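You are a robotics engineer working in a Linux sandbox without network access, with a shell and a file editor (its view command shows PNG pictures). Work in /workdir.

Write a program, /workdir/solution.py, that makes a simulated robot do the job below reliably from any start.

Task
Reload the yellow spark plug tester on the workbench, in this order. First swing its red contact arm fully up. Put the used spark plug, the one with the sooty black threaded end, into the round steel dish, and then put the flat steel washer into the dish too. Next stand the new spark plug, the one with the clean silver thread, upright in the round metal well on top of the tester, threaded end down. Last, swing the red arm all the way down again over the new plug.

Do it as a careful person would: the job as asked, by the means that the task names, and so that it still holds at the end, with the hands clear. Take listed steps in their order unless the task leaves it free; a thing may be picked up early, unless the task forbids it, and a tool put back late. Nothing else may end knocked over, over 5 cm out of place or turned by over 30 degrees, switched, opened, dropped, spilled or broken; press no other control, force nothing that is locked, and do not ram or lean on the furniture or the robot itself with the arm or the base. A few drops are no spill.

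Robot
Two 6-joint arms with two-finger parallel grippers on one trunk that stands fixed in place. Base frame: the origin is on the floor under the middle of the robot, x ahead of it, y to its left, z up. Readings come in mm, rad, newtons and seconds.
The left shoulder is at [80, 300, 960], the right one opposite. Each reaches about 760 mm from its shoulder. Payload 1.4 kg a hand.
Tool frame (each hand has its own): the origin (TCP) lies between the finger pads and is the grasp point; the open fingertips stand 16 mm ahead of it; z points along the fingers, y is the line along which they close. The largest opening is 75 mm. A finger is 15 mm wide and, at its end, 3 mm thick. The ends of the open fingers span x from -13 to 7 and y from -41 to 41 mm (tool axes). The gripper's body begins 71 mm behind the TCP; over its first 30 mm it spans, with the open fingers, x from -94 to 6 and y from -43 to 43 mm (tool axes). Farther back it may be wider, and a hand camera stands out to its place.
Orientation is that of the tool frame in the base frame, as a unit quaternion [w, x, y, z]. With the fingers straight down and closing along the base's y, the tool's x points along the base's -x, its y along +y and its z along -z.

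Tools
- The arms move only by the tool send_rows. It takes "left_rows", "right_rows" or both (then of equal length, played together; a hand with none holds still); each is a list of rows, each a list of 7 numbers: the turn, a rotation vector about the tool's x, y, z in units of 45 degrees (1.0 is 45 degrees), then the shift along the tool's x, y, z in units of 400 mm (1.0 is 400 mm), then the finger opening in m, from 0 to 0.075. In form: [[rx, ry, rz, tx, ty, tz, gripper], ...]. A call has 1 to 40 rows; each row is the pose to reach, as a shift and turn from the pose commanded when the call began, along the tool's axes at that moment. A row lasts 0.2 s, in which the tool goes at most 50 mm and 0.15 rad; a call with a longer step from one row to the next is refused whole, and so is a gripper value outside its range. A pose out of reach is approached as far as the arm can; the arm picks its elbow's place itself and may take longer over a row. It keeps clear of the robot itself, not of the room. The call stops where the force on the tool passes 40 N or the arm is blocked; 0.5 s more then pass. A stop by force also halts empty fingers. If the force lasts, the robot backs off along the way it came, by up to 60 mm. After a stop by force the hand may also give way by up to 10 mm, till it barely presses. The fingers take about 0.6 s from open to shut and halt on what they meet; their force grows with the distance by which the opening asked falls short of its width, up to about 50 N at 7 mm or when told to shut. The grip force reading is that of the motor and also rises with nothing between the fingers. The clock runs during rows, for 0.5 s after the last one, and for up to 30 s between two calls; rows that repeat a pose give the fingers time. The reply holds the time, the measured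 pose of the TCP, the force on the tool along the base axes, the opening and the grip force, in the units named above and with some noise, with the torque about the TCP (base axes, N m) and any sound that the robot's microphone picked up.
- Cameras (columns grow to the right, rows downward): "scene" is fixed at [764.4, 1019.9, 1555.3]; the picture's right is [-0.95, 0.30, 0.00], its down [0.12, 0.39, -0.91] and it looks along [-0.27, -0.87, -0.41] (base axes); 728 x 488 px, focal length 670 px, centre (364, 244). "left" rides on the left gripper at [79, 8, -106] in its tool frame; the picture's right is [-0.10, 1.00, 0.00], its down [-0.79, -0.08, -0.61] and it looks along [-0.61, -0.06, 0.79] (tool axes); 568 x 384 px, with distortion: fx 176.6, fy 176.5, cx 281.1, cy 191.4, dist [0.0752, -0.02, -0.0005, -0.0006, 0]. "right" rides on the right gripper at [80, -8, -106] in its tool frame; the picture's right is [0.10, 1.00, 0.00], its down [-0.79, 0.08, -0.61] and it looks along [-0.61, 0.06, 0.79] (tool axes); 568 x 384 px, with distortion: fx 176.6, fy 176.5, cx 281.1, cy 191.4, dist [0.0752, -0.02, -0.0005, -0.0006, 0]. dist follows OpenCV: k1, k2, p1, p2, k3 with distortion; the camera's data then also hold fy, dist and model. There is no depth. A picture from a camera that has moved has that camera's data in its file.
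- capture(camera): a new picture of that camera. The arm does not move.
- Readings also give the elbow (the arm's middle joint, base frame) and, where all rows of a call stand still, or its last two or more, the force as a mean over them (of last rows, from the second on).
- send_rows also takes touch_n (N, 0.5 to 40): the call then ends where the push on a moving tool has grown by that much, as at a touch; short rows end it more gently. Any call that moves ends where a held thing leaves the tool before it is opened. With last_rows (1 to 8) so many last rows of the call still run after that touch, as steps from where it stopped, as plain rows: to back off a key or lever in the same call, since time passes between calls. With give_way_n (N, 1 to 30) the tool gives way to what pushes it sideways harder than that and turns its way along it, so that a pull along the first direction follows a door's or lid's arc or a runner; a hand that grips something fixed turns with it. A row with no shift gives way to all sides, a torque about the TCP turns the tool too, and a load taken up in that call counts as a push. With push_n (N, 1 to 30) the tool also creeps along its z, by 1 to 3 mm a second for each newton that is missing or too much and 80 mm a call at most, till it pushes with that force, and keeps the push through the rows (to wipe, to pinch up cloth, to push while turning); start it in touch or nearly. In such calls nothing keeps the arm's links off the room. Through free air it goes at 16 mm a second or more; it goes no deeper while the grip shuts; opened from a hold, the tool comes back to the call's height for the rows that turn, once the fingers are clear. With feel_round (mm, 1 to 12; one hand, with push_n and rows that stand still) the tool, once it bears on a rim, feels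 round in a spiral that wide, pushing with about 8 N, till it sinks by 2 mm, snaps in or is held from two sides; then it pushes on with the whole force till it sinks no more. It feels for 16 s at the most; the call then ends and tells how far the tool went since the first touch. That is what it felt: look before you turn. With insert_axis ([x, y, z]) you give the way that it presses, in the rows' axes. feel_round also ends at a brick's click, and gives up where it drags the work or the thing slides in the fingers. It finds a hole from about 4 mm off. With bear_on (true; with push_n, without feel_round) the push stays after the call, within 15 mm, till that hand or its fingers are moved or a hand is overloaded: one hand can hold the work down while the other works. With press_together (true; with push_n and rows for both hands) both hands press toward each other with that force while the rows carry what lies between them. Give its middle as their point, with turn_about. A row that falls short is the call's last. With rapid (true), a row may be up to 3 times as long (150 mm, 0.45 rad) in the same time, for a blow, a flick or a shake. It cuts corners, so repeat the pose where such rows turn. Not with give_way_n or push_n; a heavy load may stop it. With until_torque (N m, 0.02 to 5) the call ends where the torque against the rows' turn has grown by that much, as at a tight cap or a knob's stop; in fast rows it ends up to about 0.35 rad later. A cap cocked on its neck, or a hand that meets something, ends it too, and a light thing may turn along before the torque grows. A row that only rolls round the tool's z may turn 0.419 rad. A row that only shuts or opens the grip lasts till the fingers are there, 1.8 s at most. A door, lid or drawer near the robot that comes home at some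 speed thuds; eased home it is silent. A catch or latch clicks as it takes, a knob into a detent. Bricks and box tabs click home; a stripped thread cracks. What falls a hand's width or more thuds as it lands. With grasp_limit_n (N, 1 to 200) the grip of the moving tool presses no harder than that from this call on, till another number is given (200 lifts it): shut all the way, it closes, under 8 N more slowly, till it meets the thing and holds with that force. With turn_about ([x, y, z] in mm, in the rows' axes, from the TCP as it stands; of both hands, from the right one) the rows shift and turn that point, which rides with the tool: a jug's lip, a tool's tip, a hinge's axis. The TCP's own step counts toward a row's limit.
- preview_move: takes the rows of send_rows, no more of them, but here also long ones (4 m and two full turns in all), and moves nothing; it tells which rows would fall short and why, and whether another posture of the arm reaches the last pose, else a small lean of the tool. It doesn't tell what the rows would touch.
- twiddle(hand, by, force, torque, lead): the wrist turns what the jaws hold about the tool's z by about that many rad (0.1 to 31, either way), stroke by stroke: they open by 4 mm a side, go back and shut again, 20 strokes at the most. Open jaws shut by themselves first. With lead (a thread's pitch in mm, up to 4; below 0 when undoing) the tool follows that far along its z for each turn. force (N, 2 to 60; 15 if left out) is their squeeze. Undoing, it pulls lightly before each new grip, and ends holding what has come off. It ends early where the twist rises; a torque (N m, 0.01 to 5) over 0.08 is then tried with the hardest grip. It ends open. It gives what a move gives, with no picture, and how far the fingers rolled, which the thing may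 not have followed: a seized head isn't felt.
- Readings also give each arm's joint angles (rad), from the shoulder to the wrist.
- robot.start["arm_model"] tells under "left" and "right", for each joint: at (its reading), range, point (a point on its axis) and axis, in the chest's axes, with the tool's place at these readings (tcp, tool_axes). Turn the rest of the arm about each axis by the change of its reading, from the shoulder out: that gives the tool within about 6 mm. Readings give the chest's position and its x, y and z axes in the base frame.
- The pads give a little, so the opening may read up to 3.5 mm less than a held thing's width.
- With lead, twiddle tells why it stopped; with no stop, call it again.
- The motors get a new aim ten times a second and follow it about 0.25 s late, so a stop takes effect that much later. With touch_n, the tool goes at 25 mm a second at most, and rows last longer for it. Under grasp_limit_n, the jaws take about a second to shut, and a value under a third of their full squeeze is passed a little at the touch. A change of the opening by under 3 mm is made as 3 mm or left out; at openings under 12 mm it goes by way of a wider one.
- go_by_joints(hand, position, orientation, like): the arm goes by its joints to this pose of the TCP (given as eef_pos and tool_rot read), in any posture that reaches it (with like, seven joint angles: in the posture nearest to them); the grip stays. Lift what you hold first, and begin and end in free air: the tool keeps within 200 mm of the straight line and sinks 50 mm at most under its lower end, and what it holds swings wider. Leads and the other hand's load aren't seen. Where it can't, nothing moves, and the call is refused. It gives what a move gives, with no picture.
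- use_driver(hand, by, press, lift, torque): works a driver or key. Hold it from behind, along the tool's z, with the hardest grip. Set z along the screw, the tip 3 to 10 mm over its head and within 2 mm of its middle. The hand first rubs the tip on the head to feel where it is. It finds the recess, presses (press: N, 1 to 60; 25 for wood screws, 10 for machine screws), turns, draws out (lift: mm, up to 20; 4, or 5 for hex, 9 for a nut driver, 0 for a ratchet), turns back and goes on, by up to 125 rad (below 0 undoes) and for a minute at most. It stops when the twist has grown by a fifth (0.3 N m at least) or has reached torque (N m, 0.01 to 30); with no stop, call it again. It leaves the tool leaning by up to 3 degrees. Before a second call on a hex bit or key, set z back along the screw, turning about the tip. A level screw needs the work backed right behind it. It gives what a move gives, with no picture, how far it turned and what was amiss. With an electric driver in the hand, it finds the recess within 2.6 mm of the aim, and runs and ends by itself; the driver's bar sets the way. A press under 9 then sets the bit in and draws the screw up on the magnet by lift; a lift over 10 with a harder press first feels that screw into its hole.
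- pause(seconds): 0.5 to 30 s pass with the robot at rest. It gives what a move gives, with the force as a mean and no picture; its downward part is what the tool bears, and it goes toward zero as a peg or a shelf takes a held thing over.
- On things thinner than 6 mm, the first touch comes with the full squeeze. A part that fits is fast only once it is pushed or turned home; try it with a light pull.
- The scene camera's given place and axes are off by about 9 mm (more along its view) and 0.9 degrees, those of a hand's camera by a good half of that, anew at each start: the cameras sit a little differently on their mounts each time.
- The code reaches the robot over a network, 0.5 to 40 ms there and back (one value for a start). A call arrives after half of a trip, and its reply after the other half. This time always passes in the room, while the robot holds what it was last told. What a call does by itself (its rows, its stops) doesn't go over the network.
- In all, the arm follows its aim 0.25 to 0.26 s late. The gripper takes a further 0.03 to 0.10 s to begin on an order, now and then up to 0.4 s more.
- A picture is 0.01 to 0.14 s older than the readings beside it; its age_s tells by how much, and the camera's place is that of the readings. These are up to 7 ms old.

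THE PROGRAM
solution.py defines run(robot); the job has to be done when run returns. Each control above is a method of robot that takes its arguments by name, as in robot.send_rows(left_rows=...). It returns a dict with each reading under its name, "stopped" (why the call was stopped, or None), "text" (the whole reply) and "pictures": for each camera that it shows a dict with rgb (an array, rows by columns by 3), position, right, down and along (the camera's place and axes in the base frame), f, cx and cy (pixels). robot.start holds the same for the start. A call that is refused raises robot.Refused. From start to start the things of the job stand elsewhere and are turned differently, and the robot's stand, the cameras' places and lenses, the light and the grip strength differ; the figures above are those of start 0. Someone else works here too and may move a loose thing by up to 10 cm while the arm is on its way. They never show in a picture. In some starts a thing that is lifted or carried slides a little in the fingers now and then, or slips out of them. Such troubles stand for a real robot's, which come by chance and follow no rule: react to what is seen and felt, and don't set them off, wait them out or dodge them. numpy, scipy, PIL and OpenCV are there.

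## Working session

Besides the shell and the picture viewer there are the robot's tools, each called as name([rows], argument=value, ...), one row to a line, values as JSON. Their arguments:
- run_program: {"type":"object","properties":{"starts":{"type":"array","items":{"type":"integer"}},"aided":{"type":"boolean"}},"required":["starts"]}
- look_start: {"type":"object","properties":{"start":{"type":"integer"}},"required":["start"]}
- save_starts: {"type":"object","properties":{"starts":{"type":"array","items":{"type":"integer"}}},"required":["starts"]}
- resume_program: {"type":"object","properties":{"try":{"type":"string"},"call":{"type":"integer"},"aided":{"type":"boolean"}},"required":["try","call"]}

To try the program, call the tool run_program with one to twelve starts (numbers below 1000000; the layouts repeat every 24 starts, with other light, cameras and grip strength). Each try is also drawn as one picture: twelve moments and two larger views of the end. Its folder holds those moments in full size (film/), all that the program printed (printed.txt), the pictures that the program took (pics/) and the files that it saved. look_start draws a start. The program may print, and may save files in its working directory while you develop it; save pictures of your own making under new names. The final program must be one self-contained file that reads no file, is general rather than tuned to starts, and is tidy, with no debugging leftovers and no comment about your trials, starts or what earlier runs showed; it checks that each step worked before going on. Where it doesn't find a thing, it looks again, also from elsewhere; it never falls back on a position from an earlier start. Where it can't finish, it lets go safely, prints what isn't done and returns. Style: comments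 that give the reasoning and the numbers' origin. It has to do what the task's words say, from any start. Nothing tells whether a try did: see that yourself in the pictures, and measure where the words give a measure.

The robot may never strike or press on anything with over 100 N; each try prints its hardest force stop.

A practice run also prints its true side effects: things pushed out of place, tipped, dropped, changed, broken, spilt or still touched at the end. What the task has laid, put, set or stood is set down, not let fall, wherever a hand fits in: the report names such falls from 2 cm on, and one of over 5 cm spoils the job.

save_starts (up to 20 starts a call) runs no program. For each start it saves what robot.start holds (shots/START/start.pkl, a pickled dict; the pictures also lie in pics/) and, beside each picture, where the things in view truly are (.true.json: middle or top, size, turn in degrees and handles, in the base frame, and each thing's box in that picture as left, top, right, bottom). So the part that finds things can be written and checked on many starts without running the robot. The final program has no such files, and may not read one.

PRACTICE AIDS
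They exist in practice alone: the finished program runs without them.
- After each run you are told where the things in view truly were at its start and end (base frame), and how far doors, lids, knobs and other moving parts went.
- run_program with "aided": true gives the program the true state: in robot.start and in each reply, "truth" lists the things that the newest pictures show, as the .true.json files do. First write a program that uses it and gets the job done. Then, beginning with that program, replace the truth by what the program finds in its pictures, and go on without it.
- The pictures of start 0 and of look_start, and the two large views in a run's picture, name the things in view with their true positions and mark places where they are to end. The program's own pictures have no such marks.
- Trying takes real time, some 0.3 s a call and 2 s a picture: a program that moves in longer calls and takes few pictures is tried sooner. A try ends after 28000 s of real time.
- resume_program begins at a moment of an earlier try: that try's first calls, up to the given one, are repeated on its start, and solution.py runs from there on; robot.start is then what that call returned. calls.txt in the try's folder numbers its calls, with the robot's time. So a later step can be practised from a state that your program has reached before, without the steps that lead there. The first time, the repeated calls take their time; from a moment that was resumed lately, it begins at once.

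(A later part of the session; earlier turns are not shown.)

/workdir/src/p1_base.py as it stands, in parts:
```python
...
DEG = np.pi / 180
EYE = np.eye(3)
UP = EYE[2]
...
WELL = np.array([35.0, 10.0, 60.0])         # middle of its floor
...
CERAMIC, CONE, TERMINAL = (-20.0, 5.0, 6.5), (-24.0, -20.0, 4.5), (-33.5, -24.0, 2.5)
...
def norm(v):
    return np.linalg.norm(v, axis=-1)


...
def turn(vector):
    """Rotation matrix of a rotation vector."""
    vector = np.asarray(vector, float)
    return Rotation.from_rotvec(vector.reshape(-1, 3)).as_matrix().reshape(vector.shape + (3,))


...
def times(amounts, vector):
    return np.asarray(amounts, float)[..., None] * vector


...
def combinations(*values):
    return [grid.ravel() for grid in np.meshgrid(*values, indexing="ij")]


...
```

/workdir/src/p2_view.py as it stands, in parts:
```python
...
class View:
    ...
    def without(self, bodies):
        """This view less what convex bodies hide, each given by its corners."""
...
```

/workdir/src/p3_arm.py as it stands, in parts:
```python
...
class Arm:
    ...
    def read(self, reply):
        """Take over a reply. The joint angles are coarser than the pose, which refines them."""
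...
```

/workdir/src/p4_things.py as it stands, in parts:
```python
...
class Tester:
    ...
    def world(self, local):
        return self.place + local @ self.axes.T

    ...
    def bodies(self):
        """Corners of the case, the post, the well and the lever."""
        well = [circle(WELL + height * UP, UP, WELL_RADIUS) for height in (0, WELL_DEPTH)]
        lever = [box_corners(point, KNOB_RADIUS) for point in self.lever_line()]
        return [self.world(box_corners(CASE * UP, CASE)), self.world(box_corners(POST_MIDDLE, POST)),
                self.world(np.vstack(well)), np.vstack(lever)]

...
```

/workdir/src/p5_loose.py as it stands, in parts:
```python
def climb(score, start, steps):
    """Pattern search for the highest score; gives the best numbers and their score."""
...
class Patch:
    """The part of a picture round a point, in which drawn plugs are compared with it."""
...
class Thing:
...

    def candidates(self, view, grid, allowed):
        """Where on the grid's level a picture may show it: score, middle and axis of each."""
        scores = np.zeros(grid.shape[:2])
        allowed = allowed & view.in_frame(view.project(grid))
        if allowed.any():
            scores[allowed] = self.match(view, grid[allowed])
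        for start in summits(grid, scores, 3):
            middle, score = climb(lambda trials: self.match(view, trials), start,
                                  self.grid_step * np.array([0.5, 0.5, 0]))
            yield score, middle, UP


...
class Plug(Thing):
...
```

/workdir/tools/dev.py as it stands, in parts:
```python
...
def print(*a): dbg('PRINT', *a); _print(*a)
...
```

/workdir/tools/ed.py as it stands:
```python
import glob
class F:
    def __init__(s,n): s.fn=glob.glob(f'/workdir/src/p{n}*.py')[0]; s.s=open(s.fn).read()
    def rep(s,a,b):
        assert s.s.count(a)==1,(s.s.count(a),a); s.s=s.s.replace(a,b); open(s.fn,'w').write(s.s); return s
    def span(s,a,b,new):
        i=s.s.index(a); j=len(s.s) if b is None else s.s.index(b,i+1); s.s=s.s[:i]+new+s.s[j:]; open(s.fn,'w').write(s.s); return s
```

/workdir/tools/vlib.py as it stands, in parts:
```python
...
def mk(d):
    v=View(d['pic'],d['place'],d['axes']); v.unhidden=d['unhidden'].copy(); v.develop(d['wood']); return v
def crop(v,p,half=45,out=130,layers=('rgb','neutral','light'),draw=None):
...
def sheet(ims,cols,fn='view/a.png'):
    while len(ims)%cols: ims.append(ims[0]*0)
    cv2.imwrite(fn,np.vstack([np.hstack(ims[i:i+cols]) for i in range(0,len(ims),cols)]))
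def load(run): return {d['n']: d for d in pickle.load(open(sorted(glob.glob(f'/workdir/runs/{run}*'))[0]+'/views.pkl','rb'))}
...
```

run_program(starts=[23,16,18,19,0], aided=true)

```text
start 23: the program ran to its end; ended at 354 s after 163 calls; force stops 0; side effects: none; picture: runs/023_start23/film.png
truly, at the start (base frame, mm): tester contact arm middle [571.0, -65.0, 1035.0], turned to -4.0 degrees (shut 0.0, open 110.0); sooty spark plug middle [571.0, -10.0, 970.0], turned -180.0 degrees; parts dish middle [550.0, -328.0, 921.0], turned -80.0 degrees; washer middle [620.0, -205.0, 901.0], turned -178.0 degrees; new spark plug middle [596.0, 150.0, 910.0], turned 90.0 degrees; tester well top [571.0, -65.0, 959.0], turned 150.0 degrees; cleaner start key middle [634.0, 345.0, 944.0], slid to -0.0 (shut 0.0, open 2.0); ultrasonic cleaner middle [723.0, 400.0, 975.0], turned -90.0 degrees; sanding block middle [540.0, 620.0, 915.0], turned -100.0 degrees; test key middle [598.0, 0.0, 960.0], slid to -0.0 (shut 0.0, open 2.0); cleaner lid middle [719.0, 400.0, 1054.0], turned to -0.0 degrees (shut 0.0, open 105.0); spark plug tester middle [580.0, -30.0, 968.0], turned -120.0 degrees; bench grinder switch middle [685.0, -410.0, 928.0], turned to -7.0 degrees (shut -7.0, open 7.0); right workbench drawer middle [647.0, -79.0, 778.0], slid to 0.0 (shut 0.0, open 415.0)
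truly, at the end (base frame, mm): tester contact arm middle [570.0, -66.0, 1036.0], turned to -1.9 degrees (shut 0.0, open 110.0); sooty spark plug middle [538.0, -356.0, 924.0], turned 108.0 degrees; parts dish middle [550.0, -328.0, 921.0], turned -80.0 degrees; washer middle [530.0, -320.0, 915.0], turned 159.0 degrees; new spark plug middle [571.0, -66.0, 994.0], turned 106.0 degrees; tester well top [570.0, -66.0, 959.0], turned 149.0 degrees; cleaner start key middle [634.0, 345.0, 944.0], slid to -0.0 (shut 0.0, open 2.0); bench grinder switch middle [685.0, -410.0, 928.0], turned to -7.0 degrees (shut -7.0, open 7.0); sanding block middle [540.0, 620.0, 915.0], turned -100.0 degrees; spark plug tester middle [579.0, -30.0, 968.0], turned -121.0 degrees; cleaner lid middle [719.0, 400.0, 1054.0], turned to -0.0 degrees (shut 0.0, open 105.0); ultrasonic cleaner middle [723.0, 400.0, 975.0], turned -90.0 degrees; bench grinder wheels middle [760.0, -410.0, 1025.0], turned to 0.0 degrees (shut 0.0, open 180.0); test key middle [597.0, 0.0, 960.0], slid to -0.0 (shut 0.0, open 2.0)
truly, parts that move: tester contact arm turns from 0 (shut) to 110 (open) degrees: -4 at the start, -4 to 110 on the way, -1.9 at the end; cleaner start key slides from 0 (shut) to 2 (open) mm: -0 at the start, -0 to -0 on the way, -0 at the end; test key slides from 0 (shut) to 2 (open) mm: -0 at the start, -0 to -0 on the way, -0 at the end; cleaner lid turns from 0 (shut) to 105 (open) degrees: -0 at the start, -0 to -0 on the way, -0 at the end; bench grinder switch turns from -7 (shut) to 7 (open) degrees: -7 at the start, -7 to -7 on the way, -7 at the end; right workbench drawer slides from 0 (shut) to 415 (open) mm: 0 at the start, 0 to 0 on the way, 0 at the end; bench grinder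 wheels turns from 0 (shut) to 180 (open) degrees: 0 at the start, 0 to 0 on the way, 0 at the end
Trying to put the washer into the dish: the fingers didn't come down beside the washer.
The tester is reloaded.

start 16: the program ran to its end; ended at 358 s after 174 calls; force stops 0; side effects: none; picture: runs/023_start16/film.png
truly, at the start (base frame, mm): tester contact arm middle [571.0, 35.0, 1035.0], turned to -4.0 degrees (shut 0.0, open 110.0); sooty spark plug middle [571.0, 90.0, 970.0], turned -180.0 degrees; parts dish middle [534.0, -222.0, 921.0], turned 138.0 degrees; washer middle [459.0, -45.0, 901.0], turned 0.0 degrees; new spark plug middle [596.0, 250.0, 910.0], turned 90.0 degrees; tester well top [571.0, 35.0, 959.0], turned 150.0 degrees; cleaner start key middle [634.0, 445.0, 944.0], slid to -0.0 (shut 0.0, open 2.0); test key middle [598.0, 100.0, 960.0], slid to -0.0 (shut 0.0, open 2.0); spark plug tester middle [580.0, 70.0, 968.0], turned -120.0 degrees; right workbench drawer middle [647.0, 21.0, 778.0], slid to 0.0 (shut 0.0, open 415.0); ultrasonic cleaner middle [723.0, 500.0, 975.0], turned -90.0 degrees; cleaner lid middle [719.0, 500.0, 1054.0], turned to -0.0 degrees (shut 0.0, open 105.0); oil measuring cup middle [800.0, 130.0, 943.0], turned 180.0 degrees
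truly, at the end (base frame, mm): tester contact arm middle [572.0, 34.0, 1036.0], turned to -2.1 degrees (shut 0.0, open 110.0); sooty spark plug middle [517.0, -248.0, 924.0], turned 98.0 degrees; parts dish middle [534.0, -222.0, 921.0], turned 138.0 degrees; washer middle [507.0, -199.0, 915.0], turned -30.0 degrees; new spark plug middle [572.0, 35.0, 994.0], turned 106.0 degrees; tester well top [572.0, 34.0, 959.0], turned 150.0 degrees; bench grinder switch middle [685.0, -310.0, 928.0], turned to -7.0 degrees (shut -7.0, open 7.0); cleaner start key middle [634.0, 445.0, 944.0], slid to -0.0 (shut 0.0, open 2.0); test key middle [598.0, 100.0, 960.0], slid to -0.0 (shut 0.0, open 2.0); spark plug tester middle [581.0, 70.0, 968.0], turned -120.0 degrees; bench grinder wheels middle [760.0, -310.0, 1025.0], turned to 0.0 degrees (shut 0.0, open 180.0)
truly, parts that move: tester contact arm turns from 0 (shut) to 110 (open) degrees: -4 at the start, -4 to 110 on the way, -2.1 at the end; cleaner start key slides from 0 (shut) to 2 (open) mm: -0 at the start, -0 to -0 on the way, -0 at the end; test key slides from 0 (shut) to 2 (open) mm: -0 at the start, -0 to -0 on the way, -0 at the end; right workbench drawer slides from 0 (shut) to 415 (open) mm: 0 at the start, 0 to 0 on the way, 0 at the end; cleaner lid turns from 0 (shut) to 105 (open) degrees: -0 at the start, -0 to -0 on the way, -0 at the end; bench grinder switch turns from -7 (shut) to 7 (open) degrees: -7 at the start, -7 to -7 on the way, -7 at the end; bench grinder wheels turns from 0 (shut) to 180 (open) degrees: 0 at the start, 0 to 0 on the way, 0 at the end
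Trying to put the washer into the dish: the washer slipped out of the fingers.
The tester is reloaded.

start 18: the program ran to its end; ended at 343 s after 154 calls; force stops 0; side effects: none; picture: runs/023_start18/film.png
truly, at the start (base frame, mm): tester contact arm middle [621.0, 35.0, 1035.0], turned to -4.0 degrees (shut 0.0, open 110.0); sooty spark plug middle [621.0, 90.0, 970.0], turned -180.0 degrees; parts dish middle [562.0, -118.0, 921.0], turned 7.0 degrees; washer middle [514.0, 1.0, 901.0], turned 94.0 degrees; new spark plug middle [646.0, 250.0, 910.0], turned 90.0 degrees; tester well top [621.0, 35.0, 959.0], turned 150.0 degrees; cleaner start key middle [684.0, 445.0, 944.0], slid to -0.0 (shut 0.0, open 2.0); test key middle [648.0, 100.0, 960.0], slid to -0.0 (shut 0.0, open 2.0); spark plug tester middle [630.0, 70.0, 968.0], turned -120.0 degrees; bench grinder switch middle [735.0, -310.0, 928.0], turned to -7.0 degrees (shut -7.0, open 7.0); right workbench drawer middle [697.0, 21.0, 778.0], slid to 0.0 (shut 0.0, open 415.0); ultrasonic cleaner middle [773.0, 500.0, 975.0], turned -90.0 degrees; bench grinder wheels middle [810.0, -310.0, 1025.0], turned to 0.0 degrees (shut 0.0, open 180.0)
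truly, at the end (base frame, mm): tester contact arm middle [628.0, 30.0, 1035.0], turned to -4.0 degrees (shut 0.0, open 110.0); sooty spark plug middle [545.0, -144.0, 924.0], turned 100.0 degrees; parts dish middle [562.0, -118.0, 921.0], turned 8.0 degrees; washer middle [538.0, -107.0, 915.0], turned 101.0 degrees; new spark plug middle [650.0, 36.0, 988.0], turned 42.0 degrees; tester well top [629.0, 30.0, 959.0], turned 152.0 degrees; cleaner start key middle [684.0, 445.0, 944.0], slid to -0.0 (shut 0.0, open 2.0); test key middle [652.0, 97.0, 960.0], slid to -0.0 (shut 0.0, open 2.0); bench grinder switch middle [735.0, -310.0, 928.0], turned to -7.0 degrees (shut -7.0, open 7.0); spark plug tester middle [636.0, 66.0, 968.0], turned -118.0 degrees
truly, parts that move: tester contact arm turns from 0 (shut) to 110 (open) degrees: -4 at the start, -4 to 110 on the way, -4 at the end; cleaner start key slides from 0 (shut) to 2 (open) mm: -0 at the start, -0 to -0 on the way, -0 at the end; test key slides from 0 (shut) to 2 (open) mm: -0 at the start, -0 to -0 on the way, -0 at the end; bench grinder switch turns from -7 (shut) to 7 (open) degrees: -7 at the start, -7 to -7 on the way, -7 at the end; right workbench drawer slides from 0 (shut) to 415 (open) mm: 0 at the start, 0 to 0 on the way, 0 at the end; bench grinder wheels turns from 0 (shut) to 180 (open) degrees: 0 at the start, 0 to 0 on the way, 0 at the end; cleaner lid turns from 0 (shut) to 105 (open) degrees: -0 at the start, -0 to -0 on the way, -0 at the end
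Trying to stand the new plug in the well: the new plug isn't where it was.
The tester is reloaded.

start 19: the program ran to its end; ended at 347 s after 155 calls; force stops 0; side effects: none; picture: runs/023_start19/film.png
truly, at the start (base frame, mm): tester contact arm middle [621.0, -15.0, 1035.0], turned to -4.0 degrees (shut 0.0, open 110.0); sooty spark plug middle [621.0, 40.0, 970.0], turned -180.0 degrees; parts dish middle [618.0, -267.0, 921.0], turned -142.0 degrees; washer middle [597.0, -111.0, 901.0], turned 7.0 degrees; new spark plug middle [646.0, 200.0, 910.0], turned 90.0 degrees; tester well top [621.0, -15.0, 959.0], turned 150.0 degrees; cleaner start key middle [684.0, 395.0, 944.0], slid to -0.0 (shut 0.0, open 2.0); bench grinder switch middle [735.0, -360.0, 928.0], turned to -7.0 degrees (shut -7.0, open 7.0); test key middle [648.0, 50.0, 960.0], slid to -0.0 (shut 0.0, open 2.0); spark plug tester middle [630.0, 20.0, 968.0], turned -120.0 degrees; ultrasonic cleaner middle [773.0, 450.0, 975.0], turned -90.0 degrees; right workbench drawer middle [697.0, -29.0, 778.0], slid to 0.0 (shut 0.0, open 415.0); sanding block middle [590.0, 670.0, 915.0], turned -100.0 degrees; cleaner lid middle [769.0, 450.0, 1054.0], turned to -0.0 degrees (shut 0.0, open 105.0); bench grinder wheels middle [810.0, -360.0, 1025.0], turned to 0.0 degrees (shut 0.0, open 180.0)
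truly, at the end (base frame, mm): tester contact arm middle [621.0, -17.0, 1036.0], turned to -2.2 degrees (shut 0.0, open 110.0); sooty spark plug middle [597.0, -292.0, 924.0], turned 91.0 degrees; parts dish middle [618.0, -267.0, 921.0], turned -142.0 degrees; washer middle [595.0, -242.0, 915.0], turned -39.0 degrees; new spark plug middle [621.0, -17.0, 993.0], turned 72.0 degrees; tester well top [621.0, -17.0, 959.0], turned 150.0 degrees; cleaner start key middle [684.0, 395.0, 944.0], slid to -0.0 (shut 0.0, open 2.0); sanding block middle [590.0, 670.0, 915.0], turned -100.0 degrees; test key middle [647.0, 49.0, 960.0], slid to -0.0 (shut 0.0, open 2.0)
truly, parts that move: tester contact arm turns from 0 (shut) to 110 (open) degrees: -4 at the start, -4 to 110 on the way, -2.2 at the end; cleaner start key slides from 0 (shut) to 2 (open) mm: -0 at the start, -0 to -0 on the way, -0 at the end; bench grinder switch turns from -7 (shut) to 7 (open) degrees: -7 at the start, -7 to -7 on the way, -7 at the end; test key slides from 0 (shut) to 2 (open) mm: -0 at the start, -0 to -0 on the way, -0 at the end; right workbench drawer slides from 0 (shut) to 415 (open) mm: 0 at the start, 0 to 0 on the way, 0 at the end; cleaner lid turns from 0 (shut) to 105 (open) degrees: -0 at the start, -0 to -0 on the way, -0 at the end; bench grinder wheels turns from 0 (shut) to 180 (open) degrees: 0 at the start, 0 to 0 on the way, 0 at the end
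The tester is reloaded.

start 0: the program ran to its end; ended at 333 s after 157 calls; force stops 0; side effects: none; picture: runs/023_start0/film.png
truly, at the start (base frame, mm): tester contact arm middle [571.0, -15.0, 1035.0], turned to -4.0 degrees (shut 0.0, open 110.0); sooty spark plug middle [571.0, 40.0, 970.0], turned -180.0 degrees; parts dish middle [534.0, -321.0, 921.0], turned -129.0 degrees; washer middle [467.0, -13.0, 901.0], turned -138.0 degrees; new spark plug middle [596.0, 200.0, 910.0], turned 90.0 degrees; tester well top [571.0, -15.0, 959.0], turned 150.0 degrees; cleaner start key middle [634.0, 395.0, 944.0], slid to -0.0 (shut 0.0, open 2.0); test key middle [598.0, 50.0, 960.0], slid to -0.0 (shut 0.0, open 2.0); spark plug tester middle [580.0, 20.0, 968.0], turned -120.0 degrees; ultrasonic cleaner middle [723.0, 450.0, 975.0], turned -90.0 degrees; cleaner lid middle [719.0, 450.0, 1054.0], turned to -0.0 degrees (shut 0.0, open 105.0); sanding block middle [540.0, 670.0, 915.0], turned -100.0 degrees; right workbench drawer middle [647.0, -29.0, 778.0], slid to 0.0 (shut 0.0, open 415.0)
truly, at the end (base frame, mm): tester contact arm middle [572.0, -16.0, 1036.0], turned to -2.1 degrees (shut 0.0, open 110.0); sooty spark plug middle [518.0, -351.0, 924.0], turned 96.0 degrees; parts dish middle [534.0, -321.0, 921.0], turned -129.0 degrees; washer middle [506.0, -312.0, 915.0], turned -165.0 degrees; new spark plug middle [572.0, -16.0, 994.0], turned 99.0 degrees; tester well top [572.0, -16.0, 959.0], turned 150.0 degrees; cleaner start key middle [634.0, 395.0, 944.0], slid to -0.0 (shut 0.0, open 2.0); bench grinder switch middle [685.0, -360.0, 928.0], turned to -7.0 degrees (shut -7.0, open 7.0); test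 key middle [598.0, 50.0, 960.0], slid to -0.0 (shut 0.0, open 2.0); cleaner lid middle [719.0, 450.0, 1054.0], turned to -0.0 degrees (shut 0.0, open 105.0); spark plug tester middle [581.0, 20.0, 968.0], turned -120.0 degrees; bench grinder wheels middle [760.0, -360.0, 1025.0], turned to 0.0 degrees (shut 0.0, open 180.0); ultrasonic cleaner middle [723.0, 450.0, 975.0], turned -90.0 degrees
truly, parts that move: tester contact arm turns from 0 (shut) to 110 (open) degrees: -4 at the start, -4 to 110 on the way, -2.1 at the end; cleaner start key slides from 0 (shut) to 2 (open) mm: -0 at the start, -0 to -0 on the way, -0 at the end; test key slides from 0 (shut) to 2 (open) mm: -0 at the start, -0 to -0 on the way, -0 at the end; cleaner lid turns from 0 (shut) to 105 (open) degrees: -0 at the start, -0 to -0 on the way, -0 at the end; right workbench drawer slides from 0 (shut) to 415 (open) mm: 0 at the start, 0 to 0 on the way, 0 at the end; bench grinder switch turns from -7 (shut) to 7 (open) degrees: -7 at the start, -7 to -7 on the way, -7 at the end; bench grinder wheels turns from 0 (shut) to 180 (open) degrees: 0 at the start, 0 to 0 on the way, 0 at the end
The tester is reloaded.
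```

```bash
cd /workdir && grep -v "sight\|plug?\|knob\|travel\|in dish\| down " runs/023_start18/dbg.txt | tail -32 | cut -c1-190; python3 - <<'E'
exec(open('/workdir/tools/vlib.py').read())
V=load('023_start18'); ims=[]
for n in sorted(V)[-12:]:
    d=V[n]; v=mk(d); t=Tester(*d['tester']); print(n,d['hand'],d['truth']['new spark plug']['centre'],d['truth']['new spark plug'].get('tilt'),d['truth']['spark plug tester']['centre'],d['arms']['left'][1])
    ims.append(crop(v,t.world(WELL+40*UP),60,186,('rgb',))[::-1,::-1])
sheet(ims,6)
E
```

```text
[111]   closing [-3.1 -0.8 1.6] [-0.7 -0. -0.3]
[112] closed 11.40 seat [5.7 0. 9.2] seen [ 6.2 2.6 11.5] tip 1.52
[113] pose left cost 0.00 [ 625. 29.5 1000.7] z [ 9.8 0. -1.7] lean 0.00 room 0.29
[114] watch right d 209.73 way [ 0.1 -1. 0.2] unseen 0
[118] hold [ -6.4 -25.4 3.9] 0.11 off [-17.1   1.1   4.1] (tilt 76) tilt 25.93
[118] pose left cost 0.00 [ 625. 29.5 1000.7] z [ 9.8 0. -1.7] lean 0.00 room 0.29
[121] hold [-3.3 7.4 -6.8] 0.08 off [-26.8   0.6   1.8] (tilt 78) tilt 5.63
[121] pose left cost 0.00 [ 625. 29.5 1000.7] z [ 9.8 0. -1.7] lean 0.00 room 0.29
[122]   miss left [ 0. 1.1 0.9 1.7 1. -0. ] droop [ 0. 0.3 -0.1 0.6 0.5 -0.2] at [-0.6 0.5 1.5 -0.4 -0.6 -0.1]
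[123] circle 2.50 [ 5.7 -0.7 44.8]
[124] circle 4 [ 1.3 -1.4 -6.2]
[124] circle 5.50 [ 1.3 -1.4 -6.2]
[126] first fit 39
[126] find_tester None None None
[126] press 2.50 -6.38 true 992.00
[128] first fit 38
[128] find_tester None None None
[128] press 5 -6.75 true 992.00
[130] press 8 -7.68 true 992.00
[132]   miss left [-0.1 -0.4 -0.3 -1.5 -0.9 0.1] droop [ 0. 0.6 0.2 1.1 0.8 -0.2] at [-0.7 0.5 1.8 -0.4 -0.7 -0.1]
[133] watch right d 140.00 way [-0.4 -0.6 0.7] unseen 0
[135] find_tester [648.9 59.8 900. ] 241.48 11.34
[135] well? 11 [ 0.8 0.5 -0.1 -1.4] [-0.7 -1.1 -0.7 -0.5]
[135] in well [-29.6  -0.1   4.5] (tilt 45)
[145] SOUND heard: thud
[148] swung 13.80 [-3.6 1.6 -6.5]
[151] watch right d 219.80 way [-0.8 -0.4 0.4] unseen 0
[152]   miss right [ 0.1 -0.8 1.7 -0.8 0.3 0.1] droop [-0. 0.2 -0.1 0.2 -0.1 -0.1] at [ 0.7 0.8 0.7 0.8 0.3 -0.2]
[153] find_tester [648.4 59.6 900. ] 241.32 0.80
[153] lever seen -3.36 -4.00
[154] PRINT The tester is reloaded.
[154] cpu 47.49
110 left [548.0, 261.0, 910.0] 90 [630.0, 70.0, 968.0] 44.0
116 right [644.0, 36.0, 1048.0] 76 [630.0, 70.0, 968.0] 11.0
117 left [644.0, 36.0, 1048.0] 76 [630.0, 70.0, 968.0] 11.0
118 right [644.0, 36.0, 1048.0] 76 [630.0, 70.0, 968.0] 11.0
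120 left [645.0, 36.0, 1048.0] 78 [631.0, 70.0, 968.0] 10.9
121 right [645.0, 36.0, 1048.0] 78 [631.0, 70.0, 968.0] 10.9
126 right [644.0, 33.0, 992.0] 86 [635.0, 66.0, 968.0] 10.9
128 right [644.0, 33.0, 992.0] 86 [635.0, 66.0, 968.0] 10.9
130 right [644.0, 33.0, 992.0] 86 [635.0, 66.0, 968.0] 10.9
135 right [650.0, 36.0, 989.0] 45 [636.0, 66.0, 968.0] 39.5
138 left [650.0, 36.0, 989.0] 45 [636.0, 66.0, 968.0] 39.5
153 right [650.0, 36.0, 988.0] 45 [636.0, 66.0, 968.0] 37.8
```

View /workdir/view/a.png

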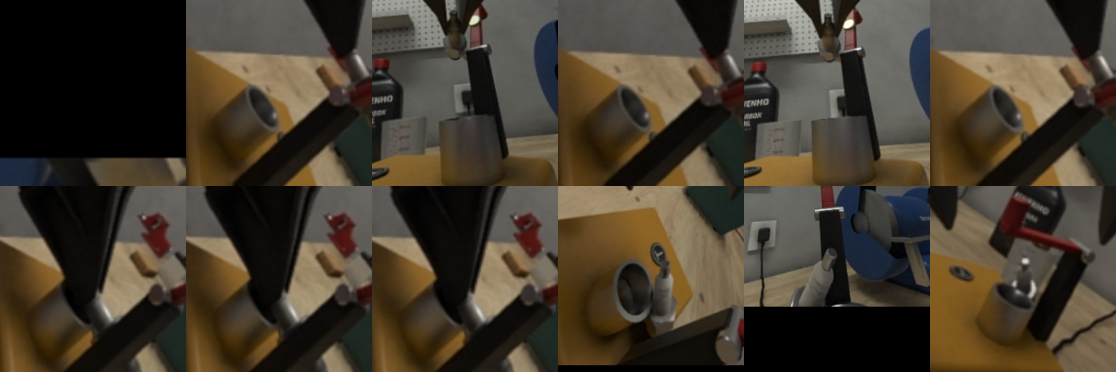

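```bash
cd /workdir && python3 - <<'E'
exec(open('/workdir/tools/ed.py').read())
F(5).rep('''    def candidates(self, view, grid, allowed):
        def pose(trials):
            return trials * [1, 1, 0] + grid''','''    def hold_in(self, views, place, axes, hold):
        """How it sits in the fingers of a hand at this pose, where it may have slid or swung
        from the given hold: the score, the new hold and the swing. The pads keep it in their
        middle plane, which leaves two shifts and a turn about the middle of the ceramic."""
        def held(trials):
            ways = turn(times(trials[..., 1], EYE[1])) @ hold[1]
            return hold[0] + trials * [1, 0, 1] + np.mean(CERAMIC[:2]) * (hold[1] - ways), ways

        def match(trials):      # in doubt, it hasn't slid
            middles, ways = held(trials)
            return (np.mean([patch.match(place + middles @ axes.T, ways @ axes.T, by_colour=False)
                             for patch in patches], 0) - 0.004 * norm(trials * [1, 12, 1]))

        patches = [Patch(view, place + axes @ hold[0]) for view in views]
        found = []
        for swings in np.split(np.arange(-16, 17) * 6 * DEG, 3):
            trials = np.array(combinations(np.arange(-9, 10, 3), swings, np.arange(-8, 9, 2))).T
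            found.append(climb(match, trials[match(trials).argmax()], [1.5, 0.05, 1.5]))
        dbg('  holds', *[f"{b * [1, 1 / DEG, 1]} {s:.2f}" for b, s in found])  # DBG
        best, score = max(found, key=lambda each: each[1])
        return score, held(best), best[1]

    def candidates(self, view, grid, allowed):
        def pose(trials):
            return trials * [1, 1, 0] + grid''')
E
cat > tools/hold2.py <<'E'
exec(open('/workdir/tools/vlib.py').read())
P=Plug('p',False)
def dbg(*a): print(*[' '.join(str(x).split()) for x in a[1:]],sep=' | ',end=' ')
for run in sys.argv[1:]:
    V=load(run); ns=sorted(V); done=set()
    for i,n in enumerate(ns):
        d=V[n]; (p,a),op,name,hold=d['arms'][d['hand']]
        if name and 'plug' in name and name not in done:
            done.add(name)
            t=Tester(*d['tester']); tr=d['truth'][{'new plug':'new spark plug','used plug':'sooty spark plug'}[name]]
            for vs in ([n],[n,ns[min(i+1,len(ns)-1)]])[:1+(name=='new plug')]:
                print(run[-3:],n,name[0],len(vs),end=' '); t0=time.time()
                s,h,sw=P.hold_in([mk(V[k]).without(t.bodies()[2:3]) for k in vs],p,a,hold)
                print('tilt',round(np.arccos(abs((a@h[1])[2]))/DEG),tr['tilt'],'off',round(norm(p+a@h[0]-d['mine'][name]),1))
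print(time.time()-t0)
E
python3 tools/hold2.py 023_start18 019_start7 023_start0 023_start16 023_start19 023_start23 019_start13 019_start11
```

```text
t18 45 u 1 [ 0. -34.9 -1.6] 0.08 | [ 6. 12. -1.6] 0.32 | [ 9. 42.5 9.7] 0.16 tilt 78 96 off 3.9
t18 117 n 1 [ 6. -84. 7.6] 0.27 | [-5.6 -7.6 -2.2] 0.19 | [-3. 41.6 5. ] 0.18 tilt 85 76 off 8.4
t18 117 n 2 [ 5.1 -81. 13.2] 0.21 | [ -6.1 -26.9 0.2] 0.14 | [ 5.7 99.6 3.8] 0.16 tilt 82 76 off 3.5
rt7 45 u 1 [ 0. -41.3 1.5] 0.14 | [ 0.8 -1.1 -0.2] 0.44 | [-3. 53.5 -2. ] 0.20 tilt 89 90 off 2.6
rt7 130 n 1 [ -0.7 -34.9 7.1] 0.36 | [ -2.2 -35.7 9.1] 0.38 | [ 0. 38.7 2.8] 0.28 tilt 35 32 off 4.3
rt7 130 n 2 [ -1.4 -32.8 4.8] 0.40 | [ -1.2 -30.4 6.2] 0.38 | [ 9.2 60. 5.6] 0.13 tilt 32 32 off 1.4
rt0 45 u 1 [ -6. -41.8 -3.4] 0.23 | [ 2.7 4.6 -1.8] 0.39 | [ 0. 58.6 -5.9] 0.35 tilt 85 94 off 5.5
rt0 116 n 1 [ 2.6 -21.7 -10.1] 0.31 | [-2.8 1.4 5.9] 0.42 | [ 3.7 36. 9.8] 0.26 tilt 2 1 off 4.9
rt0 116 n 2 [ 2.8 -35.3 -9.4] 0.17 | [-0.6 -1.4 0.1] 0.47 | [-8. 77.8 7.2] 0.16 tilt 1 1 off 1.2
t16 46 u 1 [ -6.1 -43.8 -2.8] 0.21 | [ 0.2 0. -1.3] 0.40 | [-6.8 57. -6.1] 0.28 tilt 90 97 off 6.0
t16 133 n 1 [ -0.5 -37.4 6. ] 0.21 | [-3. 4.7 8. ] 0.42 | [ 6.1 37.1 5.2] 0.23 tilt 5 1 off 8.2
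t16 133 n 2 [ -0.8 -42.4 6.8] 0.12 | [-0.5 -1.1 -0.5] 0.44 | [ 0.1 36.4 -2. ] 0.10 tilt 1 1 off 1.0
t19 45 u 1 [ 0. -48.2 -2. ] 0.06 | [ 5.8 6. -4.4] 0.26 | [-9. 40.4 2. ] 0.33 tilt 50 96 off 20.3
t19 118 n 1 [ 3.1 -36. -0.2] 0.23 | [0. 0.9 4.2] 0.36 | [ 5.5 37.8 8.2] 0.22 tilt 1 2 off 2.6
t19 118 n 2 [ 2.2 -34. -2.6] 0.15 | [-0.4 0.4 0.5] 0.40 | [ 6.5 37.4 7.4] 0.08 tilt 0 2 off 1.9
t23 45 u 1 [ -8.5 -52.9 -8.8] 0.26 | [-3. 0.2 3.8] 0.50 | [ 5.6 36. 6.5] 0.24 tilt 90 91 off 3.1
t23 128 n 1 [ 2.6 -34.7 2. ] 0.19 | [-3. 3.1 8.2] 0.29 | [ 3.4 36.5 10.6] 0.18 tilt 3 1 off 6.1
t23 128 n 2 [ 0.6 -28.5 -2. ] 0.20 | [-0.4 -2. 1.1] 0.41 | [-5.2 71.6 -1.5] 0.09 tilt 2 1 off 0.8
t13 45 u 1 [ 0.3 -37.8 -8.8] 0.16 | [2.7 6. 1.9] 0.40 | [-9. 42.7 -2.1] 0.25 tilt 84 94 off 3.1
t13 156 n 1 [ 0. -41.8 6.4] 0.19 | [-3. 2.1 7.5] 0.29 | [ 6. 39.2 8.1] 0.23 tilt 2 0 off 7.7
t13 156 n 2 [ -0.2 -34.6 -0.2] 0.13 | [-0.2 -0.5 0. ] 0.42 | [ 5.2 38.1 9.5] 0.13 tilt 1 0 off 1.6
t11 45 u 1 [ -3.1 -42.7 -1.8] 0.13 | [ 3. 11.8 6.6] 0.42 | [-3. 47.1 2.4] 0.18 tilt 78 94 off 4.6
t11 117 n 1 [ -3. -34.9 7.9] 0.20 | [-2.8 -5.1 1.4] 0.33 | [ 1.9 36.4 8. ] 0.19 tilt 5 2 off 2.4
t11 117 n 2 [ 3.4 -34.2 -0.6] 0.14 | [-2.1 -1.3 -0.4] 0.44 | [-2.5 45.2 4.3] 0.11 tilt 1 2 off 1.5
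3.186417818069458
```

```bash
cd /workdir && cat > tools/grips.py <<'E'
import glob,re,sys
for f in sorted(sum([glob.glob(f'/workdir/runs/{a}_*/dbg.txt') for a in sys.argv[1:]],[])):
    out=[]; lean=''; want=False
    for l in open(f):
        w=l.split()
        if ' take ' in l and 'PRINT' not in l: g=w[-2]+('' if float(w[-1])>0 else 'r'); nm=w[2][0]; want=True
        if ' pose ' in l and want and 'lean' in l: lean=w[w.index('lean')+1]; want=False
        if ' closed ' in l: out.append(f"| {nm} g{g.replace('.00','')} l{float(lean):.0f} z{re.findall(r'\[([^\]]*)\]',l)[2].split()[2]} t{float(w[-1]):.1f} o{float(w[2]):.1f}")
        if 'slipped' in l: out.append('SLIP')
        if '] hold [' in l: out.append(re.findall(r'\[([^\]]*)\]',l)[1].split()[1])
    print(f.split('/')[3].replace('_start','/'),' '.join(out))
E
python3 tools/grips.py 016 017 019 023
```

```text
016/3 | u g40 l-30 z0.2 t-0.0 o11.1 | w g35 l0 z15.1 t0.3 o22.6 | n g35 l0 z1.9 t0.7 o11.5 | n g-10 l15 z9.9 t0.4 o11.5 -0.5 -0.4
016/5 | u g30 l-38 z4.6 t0.8 o11.3 | w g25 l0 z16.3 t0.3 o22.3 | n g40 l0 z1.3 t1.2 o11.7 | n g-10 l15 z10.4 t0.1 o11.5 0.2 -0.2
017/1 | u g30 l-45 z5.5 t-0.4 o10.9 | w g30 l0 z16.5 t0.3 o22.4 | n g35 l0 z1. t0.6 o11.2 | n g-10 l8 z9. t0.3 o11.4 0.2 -1.1
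017/2 | u g35 l-30 z3.6 t0.2 o11.4 | w g35 l0 z16.1 t1.2 o22.9 | n g40 l-8 z0.9 t0.5 o11.4 | n g-10 l-15 z10. t0.9 o11.4 -0.7 0.4
017/4 | u g35 l-45 z4.9 t-0.2 o10.9 | w g30 l0 z16.1 t0.2 o23.0 | n g45 l-8 z0.3 t1.5 o11.1 | n g-10 l15 z10.5 t0.6 o11.2 -0.4 2.1
017/6 | u g40 l-45 z2.6 t0.6 o10.9 | w g25 l0 z16.5 t0.3 o22.4 | n g35 l0 z3.9 t0.7 o11.5 | n g-10 l-15 z11.2 t1.5 o11.3 0.2 -0.2
017/8 | u g15 l-45 z7.5 t-0.4 o11.2 | w g35 l0 z17.9 t0.9 o22.3 | n g40 l0 z-1. t0.8 o11.5 | n g-10 l-15 z10.6 t1.2 o11.5 -0.4 -1.1
017/9 | u g15 l-38 z8.4 t0.3 o11.2 | w g15 l0 z15.8 t0.0 o22.7 | n g35 l-8 z5.8 t1.1 o11.5 | n g-10 l8 z9.9 t1.1 o11.5 -0.7 0.
019/0 | u g25 l-38 z7. t0.4 o11.3 SLIP | u g20r l38 z12.5 t-0.3 o11.3
019/10 
019/11 | u g30 l-30 z5. t0.1 o11.4 | w g25 l0 z16.3 t0.5 o22.5 | n g40 l0 z1. t0.1 o11.7 | n g-10 l15 z9.5 t-0.2 o11.4 -1.1 -0.4
019/12 
019/13 | u g40 l-30 z0.4 t0.0 o11.0 | w g45 l0 z16.7 t1.2 o22.4 SLIP | n g35 l-8 z3.6 t0.1 o11.4 | n g-10 l-15 z10.1 t0.9 o11.4 -0.2 0.
019/14 
019/15 | u g30 l-38 z5. t0.8 o10.9 | w g20 l0 z17.3 t1.5 o22.4 | n g35 l-8 z8.8 t1.6 o11.6 | n g-10 l-15 z10.7 t1.0 o11.4 -0.4 1.3
019/7 | u g30 l-45 z5.9 t-0.1 o11.2 | w g25 l0 z16.4 t0.1 o22.4 | n g45 l0 z-3.6 t0.5 o11.2 | n g-10 l15 z10.1 t-0.1 o11.4 SLIP | n g-25 l22 z12.9 t0.9 o11.6 -31.1
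023/0 | u g25 l-38 z6.8 t0.4 o11.3 | w g25 l0 z16.9 t0.1 o22.4 | n g35 l-8 z5.6 t0.9 o11.6 | n g-10 l-8 z9.6 t1.4 o11.6 -1.3 0.2
023/16 | u g25 l-45 z6.5 t-0.2 o11.1 | w g20 l0 z16.9 t1.4 o22.4 SLIP | w g15 l0 z17. t1.5 o23.0 | n g35 l0 z2.3 t-0.0 o11.5 | n g-10 l-8 z8.7 t0.0 o11.3 0. 0.
023/18 | u g40 l-45 z5.1 t0.4 o11.0 | w g30 l0 z16.7 t0.7 o23.0 | n g45 l0 z-1.9 t-0.2 o11.5 | n g-10 l15 z11.5 t1.5 o11.4 -25.4 7.4
023/19 | u g40 l-38 z-1. t-0.5 o10.9 | w g35 l0 z16.1 t1.1 o22.4 | n g45 l-8 z-0.8 t0.5 o11.2 | n g-10 l15 z10. t0.4 o11.5 -0.7 1.4
023/23 | u g30 l-30 z4.2 t0.8 o11.5 | w g40 l0 z17.8 t0.1 o22.5 | n g40 l0 z0.3 t0.2 o11.3 | n g-10 l-15 z11. t1.3 o11.5 -0.7 -1.1
```

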